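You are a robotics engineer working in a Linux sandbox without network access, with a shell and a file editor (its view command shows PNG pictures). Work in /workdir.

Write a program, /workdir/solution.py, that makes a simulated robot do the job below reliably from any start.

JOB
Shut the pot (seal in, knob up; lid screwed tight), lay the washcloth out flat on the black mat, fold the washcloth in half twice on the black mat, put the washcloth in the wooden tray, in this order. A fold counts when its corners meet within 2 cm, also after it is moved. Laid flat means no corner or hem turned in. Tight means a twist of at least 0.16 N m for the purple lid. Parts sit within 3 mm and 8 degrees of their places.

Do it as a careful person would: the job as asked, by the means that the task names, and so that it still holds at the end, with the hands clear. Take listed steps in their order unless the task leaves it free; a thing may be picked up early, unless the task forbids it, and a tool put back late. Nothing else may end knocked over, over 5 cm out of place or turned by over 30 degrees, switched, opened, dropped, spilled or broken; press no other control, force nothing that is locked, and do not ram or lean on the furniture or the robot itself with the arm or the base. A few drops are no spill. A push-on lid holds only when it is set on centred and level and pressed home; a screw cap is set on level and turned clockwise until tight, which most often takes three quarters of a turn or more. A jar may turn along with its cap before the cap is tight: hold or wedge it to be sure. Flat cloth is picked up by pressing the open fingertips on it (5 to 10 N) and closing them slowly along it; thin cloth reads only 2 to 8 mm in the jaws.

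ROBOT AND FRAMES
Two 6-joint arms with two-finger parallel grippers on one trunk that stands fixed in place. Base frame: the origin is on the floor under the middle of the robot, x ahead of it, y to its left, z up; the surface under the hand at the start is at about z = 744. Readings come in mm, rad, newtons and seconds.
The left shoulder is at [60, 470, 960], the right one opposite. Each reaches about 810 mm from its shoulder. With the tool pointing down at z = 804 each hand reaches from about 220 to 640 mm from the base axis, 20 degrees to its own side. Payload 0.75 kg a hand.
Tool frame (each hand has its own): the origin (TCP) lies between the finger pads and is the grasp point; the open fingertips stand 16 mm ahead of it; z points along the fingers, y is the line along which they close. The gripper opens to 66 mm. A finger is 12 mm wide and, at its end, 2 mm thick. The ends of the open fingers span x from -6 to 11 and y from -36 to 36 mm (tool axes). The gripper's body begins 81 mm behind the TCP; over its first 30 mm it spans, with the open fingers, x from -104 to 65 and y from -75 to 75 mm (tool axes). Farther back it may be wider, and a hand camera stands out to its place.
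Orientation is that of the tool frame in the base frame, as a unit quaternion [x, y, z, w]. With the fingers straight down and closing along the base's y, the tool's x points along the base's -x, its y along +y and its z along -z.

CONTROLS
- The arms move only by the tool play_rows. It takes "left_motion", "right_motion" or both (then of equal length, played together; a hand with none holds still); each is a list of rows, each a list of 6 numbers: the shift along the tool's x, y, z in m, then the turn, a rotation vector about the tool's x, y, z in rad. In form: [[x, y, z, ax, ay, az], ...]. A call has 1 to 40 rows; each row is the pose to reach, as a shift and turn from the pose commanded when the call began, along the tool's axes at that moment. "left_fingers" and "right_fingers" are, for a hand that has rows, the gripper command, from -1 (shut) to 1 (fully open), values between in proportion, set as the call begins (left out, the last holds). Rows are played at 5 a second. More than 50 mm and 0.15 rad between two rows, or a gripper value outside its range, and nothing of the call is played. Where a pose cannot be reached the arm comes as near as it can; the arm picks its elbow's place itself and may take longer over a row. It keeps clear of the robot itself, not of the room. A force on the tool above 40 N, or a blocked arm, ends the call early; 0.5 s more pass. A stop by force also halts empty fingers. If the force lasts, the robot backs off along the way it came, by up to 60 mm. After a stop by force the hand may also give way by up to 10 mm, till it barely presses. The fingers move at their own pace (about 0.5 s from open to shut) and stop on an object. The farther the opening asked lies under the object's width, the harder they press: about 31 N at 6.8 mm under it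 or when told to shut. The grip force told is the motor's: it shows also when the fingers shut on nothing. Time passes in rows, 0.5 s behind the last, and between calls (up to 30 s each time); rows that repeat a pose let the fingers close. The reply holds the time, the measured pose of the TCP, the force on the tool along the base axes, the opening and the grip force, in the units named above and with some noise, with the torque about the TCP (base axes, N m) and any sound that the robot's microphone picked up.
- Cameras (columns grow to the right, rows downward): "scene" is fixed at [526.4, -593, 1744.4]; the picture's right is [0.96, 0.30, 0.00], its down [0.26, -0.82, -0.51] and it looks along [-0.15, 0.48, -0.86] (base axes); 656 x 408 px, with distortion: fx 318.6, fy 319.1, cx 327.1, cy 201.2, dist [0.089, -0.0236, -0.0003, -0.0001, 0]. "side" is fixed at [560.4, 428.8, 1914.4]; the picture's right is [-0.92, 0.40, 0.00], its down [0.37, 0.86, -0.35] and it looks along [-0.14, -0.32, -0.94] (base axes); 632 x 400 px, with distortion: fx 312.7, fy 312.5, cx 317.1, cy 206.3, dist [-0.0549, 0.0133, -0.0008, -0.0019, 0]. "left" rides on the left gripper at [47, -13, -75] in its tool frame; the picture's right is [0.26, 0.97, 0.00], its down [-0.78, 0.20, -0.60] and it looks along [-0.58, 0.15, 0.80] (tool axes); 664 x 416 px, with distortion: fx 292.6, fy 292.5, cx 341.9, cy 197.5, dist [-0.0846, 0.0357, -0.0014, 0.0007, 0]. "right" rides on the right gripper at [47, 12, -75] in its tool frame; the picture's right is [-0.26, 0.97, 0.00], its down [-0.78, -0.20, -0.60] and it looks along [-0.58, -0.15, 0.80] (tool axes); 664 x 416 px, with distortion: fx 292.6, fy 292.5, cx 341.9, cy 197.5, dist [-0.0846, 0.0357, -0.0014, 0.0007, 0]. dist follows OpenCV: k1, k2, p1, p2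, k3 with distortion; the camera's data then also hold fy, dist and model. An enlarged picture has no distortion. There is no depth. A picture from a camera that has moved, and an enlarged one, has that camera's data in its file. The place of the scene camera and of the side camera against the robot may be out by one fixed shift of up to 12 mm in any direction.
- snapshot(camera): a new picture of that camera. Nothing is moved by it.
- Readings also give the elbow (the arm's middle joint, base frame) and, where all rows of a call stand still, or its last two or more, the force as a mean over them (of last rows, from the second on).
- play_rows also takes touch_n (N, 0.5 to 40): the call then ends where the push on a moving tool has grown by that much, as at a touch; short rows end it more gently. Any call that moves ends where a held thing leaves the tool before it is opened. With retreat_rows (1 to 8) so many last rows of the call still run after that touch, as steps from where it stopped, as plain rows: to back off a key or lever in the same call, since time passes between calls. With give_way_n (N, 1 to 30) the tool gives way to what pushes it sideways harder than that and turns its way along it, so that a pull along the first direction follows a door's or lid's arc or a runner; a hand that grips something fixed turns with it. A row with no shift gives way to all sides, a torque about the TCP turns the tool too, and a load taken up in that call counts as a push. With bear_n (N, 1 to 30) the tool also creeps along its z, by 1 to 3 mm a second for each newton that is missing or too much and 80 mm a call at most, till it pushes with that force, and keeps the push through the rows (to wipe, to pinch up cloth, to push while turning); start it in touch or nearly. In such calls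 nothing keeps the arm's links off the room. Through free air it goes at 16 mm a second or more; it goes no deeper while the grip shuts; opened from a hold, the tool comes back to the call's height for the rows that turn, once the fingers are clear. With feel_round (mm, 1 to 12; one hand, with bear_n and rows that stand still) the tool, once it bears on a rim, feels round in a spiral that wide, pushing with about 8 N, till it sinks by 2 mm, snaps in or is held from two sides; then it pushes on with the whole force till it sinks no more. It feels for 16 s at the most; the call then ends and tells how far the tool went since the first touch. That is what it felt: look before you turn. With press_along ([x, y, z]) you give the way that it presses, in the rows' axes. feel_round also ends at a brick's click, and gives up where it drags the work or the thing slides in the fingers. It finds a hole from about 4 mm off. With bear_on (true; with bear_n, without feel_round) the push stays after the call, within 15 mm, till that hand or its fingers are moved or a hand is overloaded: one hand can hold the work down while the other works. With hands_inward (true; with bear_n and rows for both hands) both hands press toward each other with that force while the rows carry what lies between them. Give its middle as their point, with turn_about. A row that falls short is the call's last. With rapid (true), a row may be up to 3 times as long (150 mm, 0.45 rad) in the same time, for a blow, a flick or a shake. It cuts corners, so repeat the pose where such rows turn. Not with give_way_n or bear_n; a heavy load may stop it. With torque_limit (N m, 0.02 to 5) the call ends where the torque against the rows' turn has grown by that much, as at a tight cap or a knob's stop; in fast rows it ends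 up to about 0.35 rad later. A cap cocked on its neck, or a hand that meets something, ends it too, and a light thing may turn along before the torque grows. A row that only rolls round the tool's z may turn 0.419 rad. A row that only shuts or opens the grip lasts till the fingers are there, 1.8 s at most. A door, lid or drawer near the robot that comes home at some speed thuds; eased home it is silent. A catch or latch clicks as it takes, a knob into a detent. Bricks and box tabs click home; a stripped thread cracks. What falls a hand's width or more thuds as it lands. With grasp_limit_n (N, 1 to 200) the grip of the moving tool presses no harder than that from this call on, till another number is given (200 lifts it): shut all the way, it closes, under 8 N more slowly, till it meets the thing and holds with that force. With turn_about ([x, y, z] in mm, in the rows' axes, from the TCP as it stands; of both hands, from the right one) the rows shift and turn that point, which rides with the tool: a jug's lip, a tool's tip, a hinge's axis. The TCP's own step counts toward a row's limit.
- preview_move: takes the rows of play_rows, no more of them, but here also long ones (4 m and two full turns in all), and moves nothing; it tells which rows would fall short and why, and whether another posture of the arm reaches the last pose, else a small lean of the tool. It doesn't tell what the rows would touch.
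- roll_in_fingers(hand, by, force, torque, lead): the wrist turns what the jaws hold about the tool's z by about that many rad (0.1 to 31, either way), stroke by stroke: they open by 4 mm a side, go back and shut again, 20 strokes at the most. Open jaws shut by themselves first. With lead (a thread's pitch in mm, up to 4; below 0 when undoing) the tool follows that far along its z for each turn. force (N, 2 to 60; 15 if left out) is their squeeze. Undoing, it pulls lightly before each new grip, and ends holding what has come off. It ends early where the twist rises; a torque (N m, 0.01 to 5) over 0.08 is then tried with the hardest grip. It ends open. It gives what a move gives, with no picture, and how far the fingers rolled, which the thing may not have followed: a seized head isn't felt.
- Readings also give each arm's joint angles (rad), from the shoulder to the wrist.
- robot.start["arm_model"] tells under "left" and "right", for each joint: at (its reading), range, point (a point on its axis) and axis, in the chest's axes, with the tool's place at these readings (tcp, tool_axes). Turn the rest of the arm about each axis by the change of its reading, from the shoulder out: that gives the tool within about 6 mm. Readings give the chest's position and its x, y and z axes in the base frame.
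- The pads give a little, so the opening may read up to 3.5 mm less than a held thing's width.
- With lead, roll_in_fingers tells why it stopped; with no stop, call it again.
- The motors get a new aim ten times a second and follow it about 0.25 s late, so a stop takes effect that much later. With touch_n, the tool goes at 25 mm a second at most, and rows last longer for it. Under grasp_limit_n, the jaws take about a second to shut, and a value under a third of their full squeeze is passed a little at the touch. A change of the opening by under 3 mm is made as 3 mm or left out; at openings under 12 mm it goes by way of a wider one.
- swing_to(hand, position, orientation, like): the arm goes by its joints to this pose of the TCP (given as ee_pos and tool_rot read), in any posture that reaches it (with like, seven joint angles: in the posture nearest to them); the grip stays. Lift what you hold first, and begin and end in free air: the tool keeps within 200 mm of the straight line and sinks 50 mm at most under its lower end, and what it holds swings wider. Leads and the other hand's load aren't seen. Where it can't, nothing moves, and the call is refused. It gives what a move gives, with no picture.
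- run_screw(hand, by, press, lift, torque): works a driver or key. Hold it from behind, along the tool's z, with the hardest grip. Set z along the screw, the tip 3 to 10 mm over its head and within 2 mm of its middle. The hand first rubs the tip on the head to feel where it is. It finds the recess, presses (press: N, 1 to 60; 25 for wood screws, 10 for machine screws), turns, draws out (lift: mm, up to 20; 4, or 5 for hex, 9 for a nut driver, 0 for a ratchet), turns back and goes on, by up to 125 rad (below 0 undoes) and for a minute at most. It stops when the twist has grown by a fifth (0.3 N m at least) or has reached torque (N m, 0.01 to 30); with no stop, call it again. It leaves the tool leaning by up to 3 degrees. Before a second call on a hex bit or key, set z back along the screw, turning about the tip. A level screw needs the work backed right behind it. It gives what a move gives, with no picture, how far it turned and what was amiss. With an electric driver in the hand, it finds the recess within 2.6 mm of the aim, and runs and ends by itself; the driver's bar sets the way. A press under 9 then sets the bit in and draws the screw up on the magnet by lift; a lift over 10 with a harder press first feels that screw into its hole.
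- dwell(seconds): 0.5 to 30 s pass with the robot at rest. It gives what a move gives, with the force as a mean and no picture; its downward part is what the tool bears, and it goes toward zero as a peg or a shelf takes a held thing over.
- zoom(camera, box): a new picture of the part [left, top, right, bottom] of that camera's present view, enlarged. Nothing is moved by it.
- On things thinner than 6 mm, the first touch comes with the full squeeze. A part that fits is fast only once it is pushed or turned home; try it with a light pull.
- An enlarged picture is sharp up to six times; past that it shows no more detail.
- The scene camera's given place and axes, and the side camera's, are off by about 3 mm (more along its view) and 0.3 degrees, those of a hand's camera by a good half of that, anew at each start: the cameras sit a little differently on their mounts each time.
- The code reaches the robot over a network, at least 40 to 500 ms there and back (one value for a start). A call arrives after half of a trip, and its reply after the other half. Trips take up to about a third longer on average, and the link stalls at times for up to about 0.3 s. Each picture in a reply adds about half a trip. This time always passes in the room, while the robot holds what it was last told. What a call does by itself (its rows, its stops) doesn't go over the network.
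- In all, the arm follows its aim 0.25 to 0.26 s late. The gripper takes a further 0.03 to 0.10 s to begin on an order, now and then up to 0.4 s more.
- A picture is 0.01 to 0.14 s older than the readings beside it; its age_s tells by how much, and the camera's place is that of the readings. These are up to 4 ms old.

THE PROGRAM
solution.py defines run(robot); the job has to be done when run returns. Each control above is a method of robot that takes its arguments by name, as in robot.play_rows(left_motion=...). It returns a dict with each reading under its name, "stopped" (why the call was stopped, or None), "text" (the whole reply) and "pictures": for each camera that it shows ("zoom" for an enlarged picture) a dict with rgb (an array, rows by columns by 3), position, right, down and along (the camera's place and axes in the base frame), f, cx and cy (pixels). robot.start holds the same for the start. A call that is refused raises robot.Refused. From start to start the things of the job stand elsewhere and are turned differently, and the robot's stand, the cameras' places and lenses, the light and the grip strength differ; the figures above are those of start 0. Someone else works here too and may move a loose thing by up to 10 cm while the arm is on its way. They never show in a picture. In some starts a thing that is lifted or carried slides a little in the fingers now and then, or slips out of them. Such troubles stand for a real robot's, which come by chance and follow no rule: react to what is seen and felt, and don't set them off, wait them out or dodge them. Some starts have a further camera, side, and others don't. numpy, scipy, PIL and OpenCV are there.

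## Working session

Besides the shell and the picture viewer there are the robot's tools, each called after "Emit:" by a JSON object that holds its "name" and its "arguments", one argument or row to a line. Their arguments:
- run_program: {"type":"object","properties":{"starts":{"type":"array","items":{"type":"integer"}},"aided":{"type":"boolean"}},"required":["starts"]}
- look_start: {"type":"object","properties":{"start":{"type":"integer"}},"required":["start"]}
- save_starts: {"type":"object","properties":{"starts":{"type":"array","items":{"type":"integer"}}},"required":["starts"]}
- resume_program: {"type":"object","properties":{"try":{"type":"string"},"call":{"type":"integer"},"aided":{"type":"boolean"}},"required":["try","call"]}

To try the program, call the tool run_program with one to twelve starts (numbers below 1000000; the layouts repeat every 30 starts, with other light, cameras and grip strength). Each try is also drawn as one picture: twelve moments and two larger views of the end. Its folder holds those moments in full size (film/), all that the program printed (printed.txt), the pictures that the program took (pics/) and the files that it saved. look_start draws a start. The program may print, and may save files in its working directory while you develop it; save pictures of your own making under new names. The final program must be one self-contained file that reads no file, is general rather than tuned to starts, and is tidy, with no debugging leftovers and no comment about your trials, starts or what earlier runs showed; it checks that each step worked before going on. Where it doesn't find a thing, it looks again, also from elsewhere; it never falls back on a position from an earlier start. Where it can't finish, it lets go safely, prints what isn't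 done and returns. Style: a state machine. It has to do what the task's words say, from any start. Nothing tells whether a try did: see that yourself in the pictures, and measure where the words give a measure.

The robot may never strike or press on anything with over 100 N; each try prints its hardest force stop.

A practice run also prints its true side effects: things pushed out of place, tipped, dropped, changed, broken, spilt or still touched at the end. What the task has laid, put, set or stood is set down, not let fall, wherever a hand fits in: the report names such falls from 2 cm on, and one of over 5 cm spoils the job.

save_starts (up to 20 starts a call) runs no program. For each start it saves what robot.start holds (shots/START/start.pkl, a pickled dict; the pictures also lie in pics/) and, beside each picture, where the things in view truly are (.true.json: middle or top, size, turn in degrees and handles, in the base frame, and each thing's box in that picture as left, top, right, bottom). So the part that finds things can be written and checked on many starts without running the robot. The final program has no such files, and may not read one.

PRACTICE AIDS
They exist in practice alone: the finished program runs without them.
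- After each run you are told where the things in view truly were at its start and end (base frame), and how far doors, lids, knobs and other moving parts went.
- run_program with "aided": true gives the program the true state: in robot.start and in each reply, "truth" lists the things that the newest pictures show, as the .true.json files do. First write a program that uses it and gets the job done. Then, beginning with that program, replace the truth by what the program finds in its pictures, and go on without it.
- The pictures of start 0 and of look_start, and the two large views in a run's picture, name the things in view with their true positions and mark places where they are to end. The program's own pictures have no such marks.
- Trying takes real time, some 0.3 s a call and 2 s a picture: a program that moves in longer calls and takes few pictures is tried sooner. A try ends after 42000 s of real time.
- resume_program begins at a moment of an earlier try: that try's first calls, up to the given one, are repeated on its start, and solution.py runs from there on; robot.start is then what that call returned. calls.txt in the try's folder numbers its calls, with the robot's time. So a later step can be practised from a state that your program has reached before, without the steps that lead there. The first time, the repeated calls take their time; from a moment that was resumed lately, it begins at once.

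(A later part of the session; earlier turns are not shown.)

```bash
cd /workdir; cat queue.txt; ls runs | tail -5; sed -n 80,95p runs/038_start9/calls.txt; cat exp/h4.py; cat exp/base.py
```

```text
['039',dict(ck='038_start9/ck_fold1',start=2,kind='straddle',dr=15,wr=58,dl=12,wl=34,er=15,z=12,yl=.5,wipe=20,d4=20),
dict(ck='038_start9/ck_fold1',start=2,kind='pan',dl=12,wl=34,er=12,z=12,yl=.5,wipe=20,d4=20)]
034_start9
035_start9
036_start9
037_start9
038_start9
80 179.5 s play_rows
81 182.4 s play_rows
82 182.6 s zoom
83 187.4 s play_rows
84 189.7 s play_rows
85 192.0 s play_rows
86 195.4 s play_rows
87 195.7 s snapshot
88 196.2 s snapshot
89 201.5 s play_rows
90 203.2 s play_rows
91 209.4 s play_rows
92 209.7 s zoom
93 214.4 s play_rows
94 216.3 s play_rows
95 217.9 s play_rows
D=lambda a,b: unit([a,b])
def scene_view(rig,centre,half):
    box=np.array([[centre[0]+a*half[0],centre[1]+b*half[1],744] for a in(-1,1) for b in(-1,1)])
    v=ClothView(Plan(centre,half,1.),[rig.look_at('scene',box)]); logcloth(rig); return v
def cerr(rig,p): return np.linalg.norm(corners(rig)[:,:2]-p,axis=1).min()
def shot(rig,film,p,half=90,cams=('scene',)):
    for c in cams: film.append(side(rig,c,at_height(p,p[2] if len(p)>2 else 744),half))
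    logcloth(rig)
ARC=((.35,135),(.6,115),(.82,72),(.95,35))
def over(H,E,speed=110):
    T={}
    for h,e in E.items():
        s=h.stance; T[h]=[]
        for k,z in ARC+((1,e[2]),):
            q=s+(e-s)*k; q[2]=z; T[h].append(q)
    H.carry(T,speed=speed,rest=2)
def wipe(rig,H,out,z,w=26,far=24):
    arms=[h.arm for h in out]; rig.still(arms,2,{a:w for a in arms})
    rig.move({h.arm:[h.pose(h.stance+np.r_[d*k,dz,0,0,0]) for k,dz in((5,z-h.stance[2]),(far,z-h.stance[2]),(far+6,60))] for h,d in out.items()},speed=70)
def fold1(rig,mat,H,V):
    v=watch(rig,rig.arms,mat.place([-60,-30]))
    N={h:v.corner_towards([-1,h.arm.side]).place for h in H.both}; F={h:v.corner_towards([1,h.arm.side]).place for h in H.both}
    ahead=unit(sum(F.values())-sum(N.values())); a=bearing(ahead); left=across(ahead)
    inw={h:unit(ahead-h.arm.side*left) for h in H.both}
    H.pinch({h:h.plan_pinch(N[h]+10*inw[h],[a-h.arm.side*2.356],0.1) for h in H.both},34)
    xf=max(mat.centre[0]-55,470); W=length(H.left.stance[:2]-H.right.stance[:2]); yc=(H.left.stance[1]+H.right.stance[1])/2
    def S(h,x,z,yaw): return stance([x,yc+h.arm.side*(W-2)/2],z,-h.arm.side*yaw)
    H.carry({h:[h.stance+[0,0,25,0,0,0],S(h,xf-232,110,1.7)] for h in H.both},speed=100,rest=2)
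    v=scene_view(rig,[xf,yc],[130,220]); F={h:v.corner_towards([1,h.arm.side]).place for h in H.both}; log('far',F.values(),[cerr(rig,p) for p in F.values()])
    left=unit(F[H.left]-F[H.right]); ahead=-across(left); a=bearing(ahead); M=sum(F.values())/2-V['e1']*ahead
    over(H,{h:stance(M+h.arm.side*left*W/2,8,a-h.arm.side*.785) for h in H.both})
    wipe(rig,H,{h:unit(ahead+h.arm.side*left) for h in H.both},6); v=watch(rig,rig.arms,[xf-74,yc]); mismatch(rig)
    return v
def pan(rig,h,edge,inward,roll=.5,w=24,sweep=18,force=3):
    a=h.arm
    def at(d,z,w=w): return rolled(a,at_height(edge+d*inward,z),inward,roll,w)
    def lip():
        P=a.pose; y=P.R[:,1]*np.sign(P.R[:2,1]@inward); return P.p+P.R@[2.5,0,FINGER_TIP]-y*a.opening/2-UP*2*np.sin(roll)
    def rec(tag): n=lip(); log('  ',tag,'open',a.opening,'in %.1f side %.1f z %.1f'%((n[:2]-edge)@inward,(n[:2]-edge)@across(inward),n[2]-744),'F',a.force)
    G=at(-10,744); land(rig,{a:G},{a:w},force); rec('touch')
    rig.move({a:[a.pushing(at(sweep,744),-force*UP+at_height(force*.7*inward,0.))]},speed=20,rest=2,touching=True); rec('swept')
    rig.play({a:[a.pushing(at(sweep,744,3),-1*UP)]*4},{a:0},touching=True,grasp_limit_n=30); rec('shut')
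    h.nip=lowest_nip(0); h.stance=stance(h.place,.5,G.yaw,roll*inward)
def fold2(rig,mat,H,V,v):
    L,R=H.both; film=[]
    FR,NR,FL,NL=[v.corner_towards(d).place for d in([1,-1],[-1,-1],[1,1],[-1,1])]
    left=unit(FL+NL-FR-NR); ahead=-across(left); a=bearing(ahead)
    if V['kind']=='pan': pan(rig,R,FR,unit(left-ahead))
    else: H.pinch({R:R.plan_pinch(FR+V['dr']*unit(left-ahead),[a-.785])},V['wr'])
    film.append(own(rig,R.arm,30)); logcloth(rig)
    H.pinch({L:L.plan_pinch(NR+V['dl']*unit(left+ahead),[a-.785],least_tilt=.5)},V['wl']); film.append(own(rig,L.arm,30)); logcloth(rig)
    yt=40; pull=(FL[1]-yt); first={h:h.stance.copy() for h in H.both}; gap=first[R][:2]-first[L][:2]
    lean={L:.8*heading(-.7),R:np.zeros(2)}
    H.carry({h:[h.stance+[0,0,25,0,0,0],stance(first[h][:2]+left*(54-pull),110,a+(.785 if h is R else -.2),lean[h])] for h in H.both},speed=100,rest=2)
    xc=(first[L][0]+first[R][0])/2; shot(rig,film,np.array([xc,yt-130,790]),130)
    p=rig.look('right'); film.append(cv2.resize(p.rgb,(332,208))); v=ClothView(Plan([xc,yt],[140,110],1.),[p]); c=v.corner_towards([1,1]); log('tail',c.place,np.degrees(bearing(c.inward)),cerr(rig,c.place))
    a=bearing(-c.inward)-.785; ahead=heading(a); left=across(ahead); e=c.place+V['er']*c.inward
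    over(H,{R:stance(e,V['z'],a+.785),L:stance(e-length(gap)*ahead,V['z'],a+V['yl'],lean[L])},100); shot(rig,film,(L.place+R.place)/2,70); film.append(own(rig,R.arm,30))
    wipe(rig,H,{R:unit(left+ahead),L:unit(left-ahead)},V['z']+2,far=V['wipe']); v=watch(rig,rig.arms,[xc,yt-74]); mismatch(rig); shot(rig,film,np.array([xc,yt-74]),70,('scene','side')); dump('fold2',np.vstack([np.hstack(film[:4]),np.hstack(film[4:])]))
    return v
def tray(rig,mat,H,V,v):
    R=H.right; film=[]; park(rig,[rig.left])
    FR,NR,FL,NL=[v.corner_towards(d).place for d in([1,-1],[-1,-1],[1,1],[-1,1])]
    left=unit(FL+NL-FR-NR); ahead=-across(left); a=bearing(ahead)
    H.pinch({R:R.plan_pinch(FL-V['d4']*unit(left+ahead),[a+.785])},66); film.append(own(rig,R.arm,30)); logcloth(rig)
    H.carry({R:[R.stance+[0,0,30,0,0,0]]},speed=60); shot(rig,film,R.place,60,('side',))
    t=TRUTH['cloth tray']; C=(np.array(t['top'])+rig.off)[:2]; b=wrap(np.radians(t['yaw']),np.pi/2)+.785; d=heading(b)
    def S(k,z): return stance(C+k*d,z,b)
    H.carry({R:[R.stance+[-15,-15,110,0,0,0],stance(R.stance[:2]-40,225,b),S(-130,245),S(-125,200)]},speed=130,rest=3); shot(rig,film,R.place-90*UP,110,('side',))
    H.carry({R:[S(-70,165),S(10,95),S(70,35),S(85,8)]},speed=90,rest=2); shot(rig,film,C,110)
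    H.release([R],40); park(rig,[rig.right]); shot(rig,film,C,110,('scene','side')); mismatch(rig); dump('tray',np.vstack([np.hstack(film[:3]),np.hstack(film[3:])]))
def main(robot):
    V=variant(); rig,mat=resume(robot,V); H=Hands(rig)
    if V['start']==1: v=fold1(rig,mat,H,V); checkpoint('fold1',(rig,mat,v))
    else: v=watch(rig,rig.arms,mat.place([-110,-60]))
    if V['start']<=2: v=fold2(rig,mat,H,V,v); checkpoint('fold2',(rig,mat,v))
    tray(rig,mat,H,V,v)
def begin(robot):
    _DEV['robot']=robot; _DEV['keep']=True
    rig=Rig(robot); note_reply('start',{},robot.start); _DEV['calls']=0
    mat=find_mat(rig.first['scene']); calibrate_arms(rig,mat); park(rig)
    for a in rig.arms: a.walls=mat.centre+[305,655]
    rig.off=np.r_[mat.centre-TRUTH['black mat']['top'][:2],0] if TRUTH else np.zeros(3)
    return rig,mat
def resume(robot,V):
    _DEV['robot']=robot; _DEV['keep']=True
    out=restore('/workdir/runs/%s.pkl'%V['ck'])
    for a in out[0].arms:
        if not hasattr(a,'strain'): a.strain=np.zeros(6)
    return out[:2]
def corners(rig): return np.array(TRUTH['washcloth']['own_corners'])+rig.off
def logcloth(rig):
    if TRUTH: log('cloth',corners(rig).round(0).astype(int).tolist(),'open',TRUTH['washcloth']['lies_open'],'top',TRUTH['washcloth']['top_z'])
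def st(tag,*arms):
    for a in arms: log(tag,a.name,'nip',nip_of(a.pose),'F',a.force,'open',a.opening)
def see(rig,centre,half=230,zs=(744,),cams=('scene',),name='see'):
    box=np.array([[centre[0]+a*half,centre[1]+b*half,z] for a in(-1,1) for b in(-1,1) for z in zs])
    P=[rig.look_at(c,box) for c in cams]
    dump(name,np.hstack([p.rgb for p in P])); logcloth(rig)
    return P
def watch(rig,arms,target,half=(280,320),distance=540):
    rig.move({a:[within_reach(a,Pose(at_height(a.pose.p,max(a.pose.p[2],860)),a.pose.R)),watch_pose(a,target,distance)] for a in arms},speed=200,rest=2,openings={a:66 for a in arms})
    P=[rig.look(a.name) for a in arms]; logcloth(rig)
    return ClothView(Plan(target,half,1.5),P)
def pinch(rig,goals,opening=44,force=6):
    rig.move({a:[within_reach(a,P.shifted([0,0,90])),P.shifted([0,0,20]),P.shifted([0,0,8])] for a,P in goals.items()},openings={a:opening for a in goals})
    for a in goals:
        d=(a.pose.R.T@-UP).tolist(); log('goal',nip_of(goals[a]),'yaw',np.degrees(goals[a].yaw),'tilt',np.degrees(np.arccos(-goals[a].R[2,2])))
        rig.still([a],5,bear_n=force,press_along=d); st('bear',a)
        rig.still([a],3,{a:0},bear_n=force,press_along=d,grasp_limit_n=30); st('shut',a)
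        a.yaw=goals[a].yaw
def lead(rig,tracks,speed=150,**kw):
    goals={}
    for a,tr in tracks.items():
        goals[a]=[]; t0,y0=nip_of(a.pose),a.yaw
        for tip,yaw in tr:
            for i in range(1,5): goals[a].append(carry_pose(a,t0+(tip-t0)*i/4,y0+(yaw-y0)*i/4))
            t0,y0=np.array(tip),yaw
        a.yaw=y0
    return rig.move(goals,speed=speed,**kw)
def release(rig,arms,w=40):
    rig.still(arms,2,{a:w for a in arms})
def run(robot):
    try: main(robot)
    except Exception: log(traceback.format_exc()); print('EXC')
    finally: finish_dev()
def variant():
    import glob,os
    Q=eval(open('/workdir/queue.txt').read()); first=Q[0]
    n=len(set(os.path.basename(d)[:3] for d in glob.glob('/workdir/runs/*') if os.path.basename(d)[:3]>=first and os.path.exists(d+'/log.txt') and os.path.realpath(d)!=os.path.realpath('.')))
    log('variant',n,Q[1+n],os.getcwd()); return Q[1+n]
def close_up(rig,points,name,half=45,cams=('scene','side')):
    ims=[]
    for p in points:
        box=np.array([[p[0]+a*half,p[1]+b*half,z] for a in(-1,1) for b in(-1,1) for z in (744,790)])
        for c in cams: ims.append(cv2.resize(rig.look_at(c,box).rgb[:,120:540],(280,277)))
    dump(name,np.hstack(ims)); logcloth(rig)
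def mismatch(rig):
    c=corners(rig); a=[c[0]-c[1],c[3]-c[2]]; b=[c[0]-c[3],c[1]-c[2]]
    log('MISMATCH',np.round(min(a,b,key=lambda t:np.abs(t).sum())).tolist(),'all',np.linalg.norm(c[:,None]-c,axis=2).max())
def arc(a,e,y1,h):
    s=nip_of(a.pose); tr=[]
    for u in np.linspace(0,np.pi,7)[1:]:
        k=(1-np.cos(u))/2; tr.append((s+(e-s)*k+UP*h*np.sin(u),a.yaw+(y1-a.yaw)*k))
    return tr
def extreme(v,d): return v.outline[np.argmax(v.outline@np.array(d,float))]
def scoop(rig,a,corner,inward,deep=24,out=10,roll=0.1,force=4,freedom=0.3,step=6,z=746):
    """inner finger stays deep inside corner"""
    w=deep+out; I=corner+deep*inward
    P=pinch_pose(a,at_height(I,z),bearing(inward)+np.pi/2,freedom); c=across(heading(P.yaw)); c=c*np.sign(c@inward); a.yaw=P.yaw
    axes=turn(roll*at_height(-across(c),0.))@P.R
    def at(w,z): return Pose(at_height(I-c*w/2,z)-nip_offset(P.R)+FINGER_TIP*(P.R[:,2]-axes[:,2]),axes)
    G=at(w,z); nip=lambda: a.pose.tip+nip_offset(P.R)-FINGER_TIP*P.R[:,2]
    rig.move({a:[within_reach(a,G.shifted([0,0,70])),G.shifted([0,0,25]),G.shifted([0,0,10])]},openings={a:w},rest=1)
    log('scoop',a.name,'I',I,'yaw',np.degrees(P.yaw),'tilt',np.degrees(np.arccos(-P.R[2,2])),'err',nip()[:2]-(I-c*w/2),nip()[2])
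    d=(a.pose.R.T@-UP).tolist()
    rig.still([a],5,bear_n=force,press_along=d)
    tr=[]
    while True:
        n=nip(); tr.append((round(a.opening),round((n[:2]+c*a.opening/2-I)@c,1),round((n[:2]-I)@across(c),1),round(n[2]-744,1),round(a.force[2])))
        if w==0: break
        w=w-step if w-step>=12 else 0
        e=np.clip((I-c*w/2-n[:2])@c,-3,9)*c
        row=np.r_[a.reading.R.T@at_height(e,0.)/1000,0,0,0].tolist()
        rig.call('play_rows',**{a.name+'_motion':[row]*(1 if w else 3),a.name+'_fingers':2*w/66-1},bear_n=force,press_along=d,grasp_limit_n=30)
    log('  (open,inner drift,side,z,F)',[tuple(float(x) for x in t) for t in tr],a.opening)
def peek(rig,arms,name):
    dump(name,np.hstack([cv2.resize(rig.look(a.name).rgb,(498,312)) for a in arms])); logcloth(rig)
def own(rig,a,half=32):
    t=a.pose.tip; box=np.array([t+a.pose.R@[x*half*.6,y*half,0] for x in(-1,1) for y in(-1,1)])
    return cv2.resize(rig.look_at(a.name,box).rgb,(332,208))
def side(rig,b,t,half=35):
    box=np.array([t+[x*half,y*half,z] for x in(-1,1) for y in(-1,1) for z in(-5,20)])
    return cv2.resize(rig.look_at(b,box).rgb,(332,208))
def scoop2(rig,a,edge,inward,deep=16,out=8,roll=0.1,force=7,slide=1.0,freedom=0.0,z=746,film=None,cam='scene',R=None):
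    w=deep+out; C=edge+(deep-w/2)*inward
    P=pinch_pose(a,at_height(C,z),bearing(inward)+np.pi/2,freedom); c=across(heading(P.yaw)); c=c*np.sign(c@inward); a.yaw=P.yaw
    axes=turn(roll*at_height(-across(c),0.))@P.R
    G=Pose(at_height(C,z)-nip_offset(P.R)+FINGER_TIP*(P.R[:,2]-axes[:,2]),axes); nip=lambda: a.pose.tip+nip_offset(P.R)-FINGER_TIP*P.R[:,2]
    def rec(tag):
        n=nip(); log('  ',tag,'open',a.opening,'in %.1f side %.1f z %.1f'%((n[:2]-edge)@c,(n[:2]-edge)@across(c),n[2]-744),'roll %.3f'%(a.pose.R[2,1]*np.sign(a.pose.R[:2,1]@c)),'F',a.force)
        if film is not None: film.append(np.vstack([own(rig,a),side(rig,cam,at_height(edge,744))])); logcloth(rig)
    rig.move({a:[within_reach(a,G.shifted([0,0,70])),G.shifted([0,0,25]),G.shifted([0,0,9])]},openings={a:w},rest=1)
    log('scoop',a.name,edge,'yaw',np.degrees(P.yaw),'tilt',np.degrees(np.arccos(-P.R[2,2])))
    d=(a.pose.R.T@-UP).tolist()
    rig.still([a],5,bear_n=force,press_along=d); rec('landed')
    s=slide*w/2
    if s:
        goal=nip()[:2]+s*c
        row=np.r_[a.reading.R.T@at_height((s+1.5)*c,0.)/1000,0,0,0]
        rig.call('play_rows',**{a.name+'_motion':[(row*k).tolist() for k in(.33,.67,1,1)]},bear_n=force,press_along=d); rec('slid')
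    rig.still([a],3,{a:0},bear_n=force,press_along=d,grasp_limit_n=30); rec('shut')
    return (nip()[:2]-edge)@c
def mid_edge(v,p,d):
    """outline point on the line through p along d, farthest along d"""
    k=np.abs((v.outline-p)@across(d))<3; q=v.outline[k]; return p+d*((q-p)@d).max()

def land(rig,goals,openings,force):
    rig.move({a:[within_reach(a,G.shifted([0,0,70])),G.shifted([0,0,30]),a.pushing(G,UP*12),a.pushing(G,UP*5)] for a,G in goals.items()},openings=openings,rest=1)
    rig.move({a:[a.pushing(G,UP*2),G,a.pushing(G,-UP*(force[a] if isinstance(force,dict) else force))] for a,G in goals.items()},speed=30,rest=1,touching=True)
def shut(rig,arms,limit=30,rows=3):
    aims={a:a.reading.twisted(a.strain) for a in arms}
    rig.still(arms,rows,{a:0 for a in arms},grasp_limit_n=limit)
    for a in arms: a.strain=a.reading.twist_to(aims[a])
def scoop3(rig,a,edge,inward,deep=16,out=8,roll=0.1,force=7,freedom=0.0,z=745,film=None,cam='scene',limit=30):
    w=deep+out; C=edge+(deep-w/2)*inward
    P=pinch_pose(a,at_height(C,z),bearing(inward)+np.pi/2,freedom); c=across(heading(P.yaw)); c=c*np.sign(c@inward); a.yaw=P.yaw
    axes=turn(roll*at_height(-across(c),0.))@P.R
    G=Pose(at_height(C,z)-nip_offset(P.R)+FINGER_TIP*(P.R[:,2]-axes[:,2]),axes); nip=lambda: a.pose.tip+nip_offset(P.R)-FINGER_TIP*P.R[:,2]
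    def rec(tag):
        n=nip(); log('  ',tag,'open',a.opening,'in %.1f side %.1f z %.1f'%((n[:2]-edge)@c,(n[:2]-edge)@across(c),n[2]-744),'roll %.3f'%(a.pose.R[2,1]*np.sign(a.pose.R[:2,1]@c)),'F',a.force)
        if film is not None: film.append(np.vstack([own(rig,a),side(rig,cam,at_height(edge,744))])); logcloth(rig)
    log('scoop',a.name,edge,'yaw',np.degrees(P.yaw),'tilt',np.degrees(np.arccos(-P.R[2,2])))
    land(rig,{a:G},{a:w},force); rec('landed')
    shut(rig,[a],limit); rec('shut')
    return (nip()[:2]-edge)@c
def rolled(a,point,inward,roll,w,flip=None):
    """pose with the outer fingertip's face at point"""
    az=a.azimuth(point); yaw=az+wrap(bearing(inward)+np.pi/2-az,np.pi) if flip is None else bearing(inward)+flip*np.pi/2
    axes=turn(roll*at_height(-across(inward),0.))@tool_axes(yaw)
    y=axes[:,1]*np.sign(axes[:2,1]@inward)
    P=Pose(point+y*w/2+UP*2*np.sin(roll)-axes@[2.5,0,FINGER_TIP],axes); P.yaw=yaw
    return P
def dustpan(rig,a,edge,inward,roll=.5,w=24,sweep=16,sink=.4,film=None,cam='scene',flip=None,ref=None,speed=20,stages=1):
    def at(d,z,w=w): return rolled(a,at_height(edge+d*inward,z),inward,roll,w,flip)
    def lip():
        P=a.pose; y=P.R[:,1]*np.sign(P.R[:2,1]@inward); return P.p+P.R@[2.5,0,FINGER_TIP]-y*a.opening/2-UP*2*np.sin(roll)
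    def rec(tag,pic=True):
        n=lip(); log('  ',tag,'open',a.opening,'in %.1f side %.1f z %.1f'%((n[:2]-edge)@inward,(n[:2]-edge)@across(inward),n[2]-744),'F',a.force)
        if film is not None and pic: film.append(np.vstack([own(rig,a,26),side(rig,cam,at_height(edge+10*inward,744),26)])); logcloth(rig)
    G=rolled(a,at_height(edge-20*inward if ref is None else ref,744),inward,roll,w,flip); a.yaw=G.yaw
    land(rig,{a:G},{a:w},4); rec('touch',0); z=lip()[2]; w=a.opening
    rig.move({a:[at(-30,z+9,w),at(-42,z+7,w),at(-20,z+2,w)]},speed=60,rest=1); rec('runup',0)
    rig.move({a:[at(-6,z-sink,w)]},speed=speed,rest=1,touching=True); rec('down',0)
    for k in range(1,stages+1):
        rig.move({a:[at(-6+(sweep+6)*k/stages,z-sink,w)]},speed=speed,rest=1,touching=True,touch_n=14); rec('swept')
    S=at(sweep,z+1,3)
    rig.play({a:[S]*4},{a:0},touching=True,grasp_limit_n=30); rec('shut')
    return (nip_of(a.pose)[:2]-edge)@inward
def lean_pose(arm,nip,yaw,roll=0.0,towards=0.0):
    nip=np.array(nip,float); base=tool_axes(yaw,roll,towards); az=arm.azimuth(nip)
    for tilt in np.arange(0,1.3,0.03):
        P=nip_pose(nip,turn(tilt*np.array([np.sin(az),-np.cos(az),0.]))@base)
        if arm.reaches(P,arm.STRETCH-5): return P
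    raise Trouble('lean %s'%nip)
def trace(rig,arm,pts,speed=100,n=3,**kw):
    """pts rows: x,y,z,yaw,roll,towards"""
    pts=np.array(pts,float); G=[]
    for p,q in zip(pts,pts[1:]):
        m=max(1,int(length(q[:3]-p[:3])/40))
        G+=[lean_pose(arm,r[:3],*r[3:]) for r in np.linspace(p,q,m+1)[1:]]
    return rig.move({arm:G},speed=speed,**kw)
```

```bash
cd /workdir; wc -l src/*.py
```

```text
  102 src/10_geometry.py
  194 src/20_picture.py
  315 src/30_arm.py
   51 src/40_survey.py
   89 src/50_rounds.py
  230 src/55_pot.py
  120 src/60_clothview.py
   83 src/65_clothmoves.py
  100 src/70_hand.py
   59 src/dev.py
 1343 total
```

Emit:
{"name": "resume_program", "arguments": {
  "try": "038_start9",
  "call": 88,
  "aided": true
}}

```text
start 9: the program ran to its end; ended at 223 s after 14 calls; force stops 0; side effects: washcloth is still touched; picture: runs/039_start9/film.png
truly, at the start (base frame, mm): body butter pot middle [306.0, 319.0, 766.0], turned -93.0 degrees; white seal middle [394.0, 351.0, 746.0], turned 6.0 degrees; purple lid middle [368.0, 487.0, 750.0], turned 169.0 degrees; washcloth middle [550.0, 413.0, 762.0], its own corners [[563.0, 410.0, 741.0], [593.0, 322.0, 746.0], [496.0, 465.0, 741.0], [568.0, 547.0, 744.0]], 24% lying open; black mat top [490.0, 50.0, 744.0], turned -90.0 degrees; cloth tray top [534.0, -301.0, 746.0], turned -90.0 degrees
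truly, at the end (base frame, mm): body butter pot middle [306.0, 319.0, 766.0], turned -93.0 degrees; white seal middle [394.0, 351.0, 746.0], turned 6.0 degrees; purple lid middle [368.0, 487.0, 750.0], turned 169.0 degrees; washcloth middle [411.0, -98.0, 777.0], its own corners [[454.0, -198.0, 864.0], [453.0, -198.0, 864.0], [495.0, 26.0, 751.0], [498.0, 29.0, 750.0]], 41% lying open; black mat top [490.0, 50.0, 744.0], turned -90.0 degrees; cloth tray top [534.0, -301.0, 746.0], turned -90.0 degrees; wooden tray middle [534.0, -301.0, 754.0], turned -90.0 degrees
EXC
```

Emit:
{"name": "resume_program", "arguments": {
  "try": "038_start9",
  "call": 88,
  "aided": true
}}

```text
start 9: the program ran to its end; ended at 222 s after 15 calls; force stops 0; side effects: washcloth is still touched; picture: runs/040_start9/film.png
truly, at the start (base frame, mm): body butter pot middle [306.0, 319.0, 766.0], turned -93.0 degrees; white seal middle [394.0, 351.0, 746.0], turned 6.0 degrees; purple lid middle [368.0, 487.0, 750.0], turned 169.0 degrees; washcloth middle [550.0, 413.0, 762.0], its own corners [[563.0, 410.0, 741.0], [593.0, 322.0, 746.0], [496.0, 465.0, 741.0], [568.0, 547.0, 744.0]], 24% lying open; black mat top [490.0, 50.0, 744.0], turned -90.0 degrees; cloth tray top [534.0, -301.0, 746.0], turned -90.0 degrees
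truly, at the end (base frame, mm): body butter pot middle [306.0, 319.0, 766.0], turned -93.0 degrees; white seal middle [394.0, 351.0, 746.0], turned 6.0 degrees; purple lid middle [368.0, 487.0, 750.0], turned 169.0 degrees; washcloth middle [411.0, -70.0, 780.0], its own corners [[446.0, -175.0, 869.0], [450.0, -169.0, 867.0], [481.0, 64.0, 751.0], [484.0, 68.0, 750.0]], 44% lying open; black mat top [490.0, 50.0, 744.0], turned -90.0 degrees; cloth tray top [534.0, -301.0, 746.0], turned -90.0 degrees; wooden tray middle [534.0, -301.0, 754.0], turned -90.0 degrees
EXC
```

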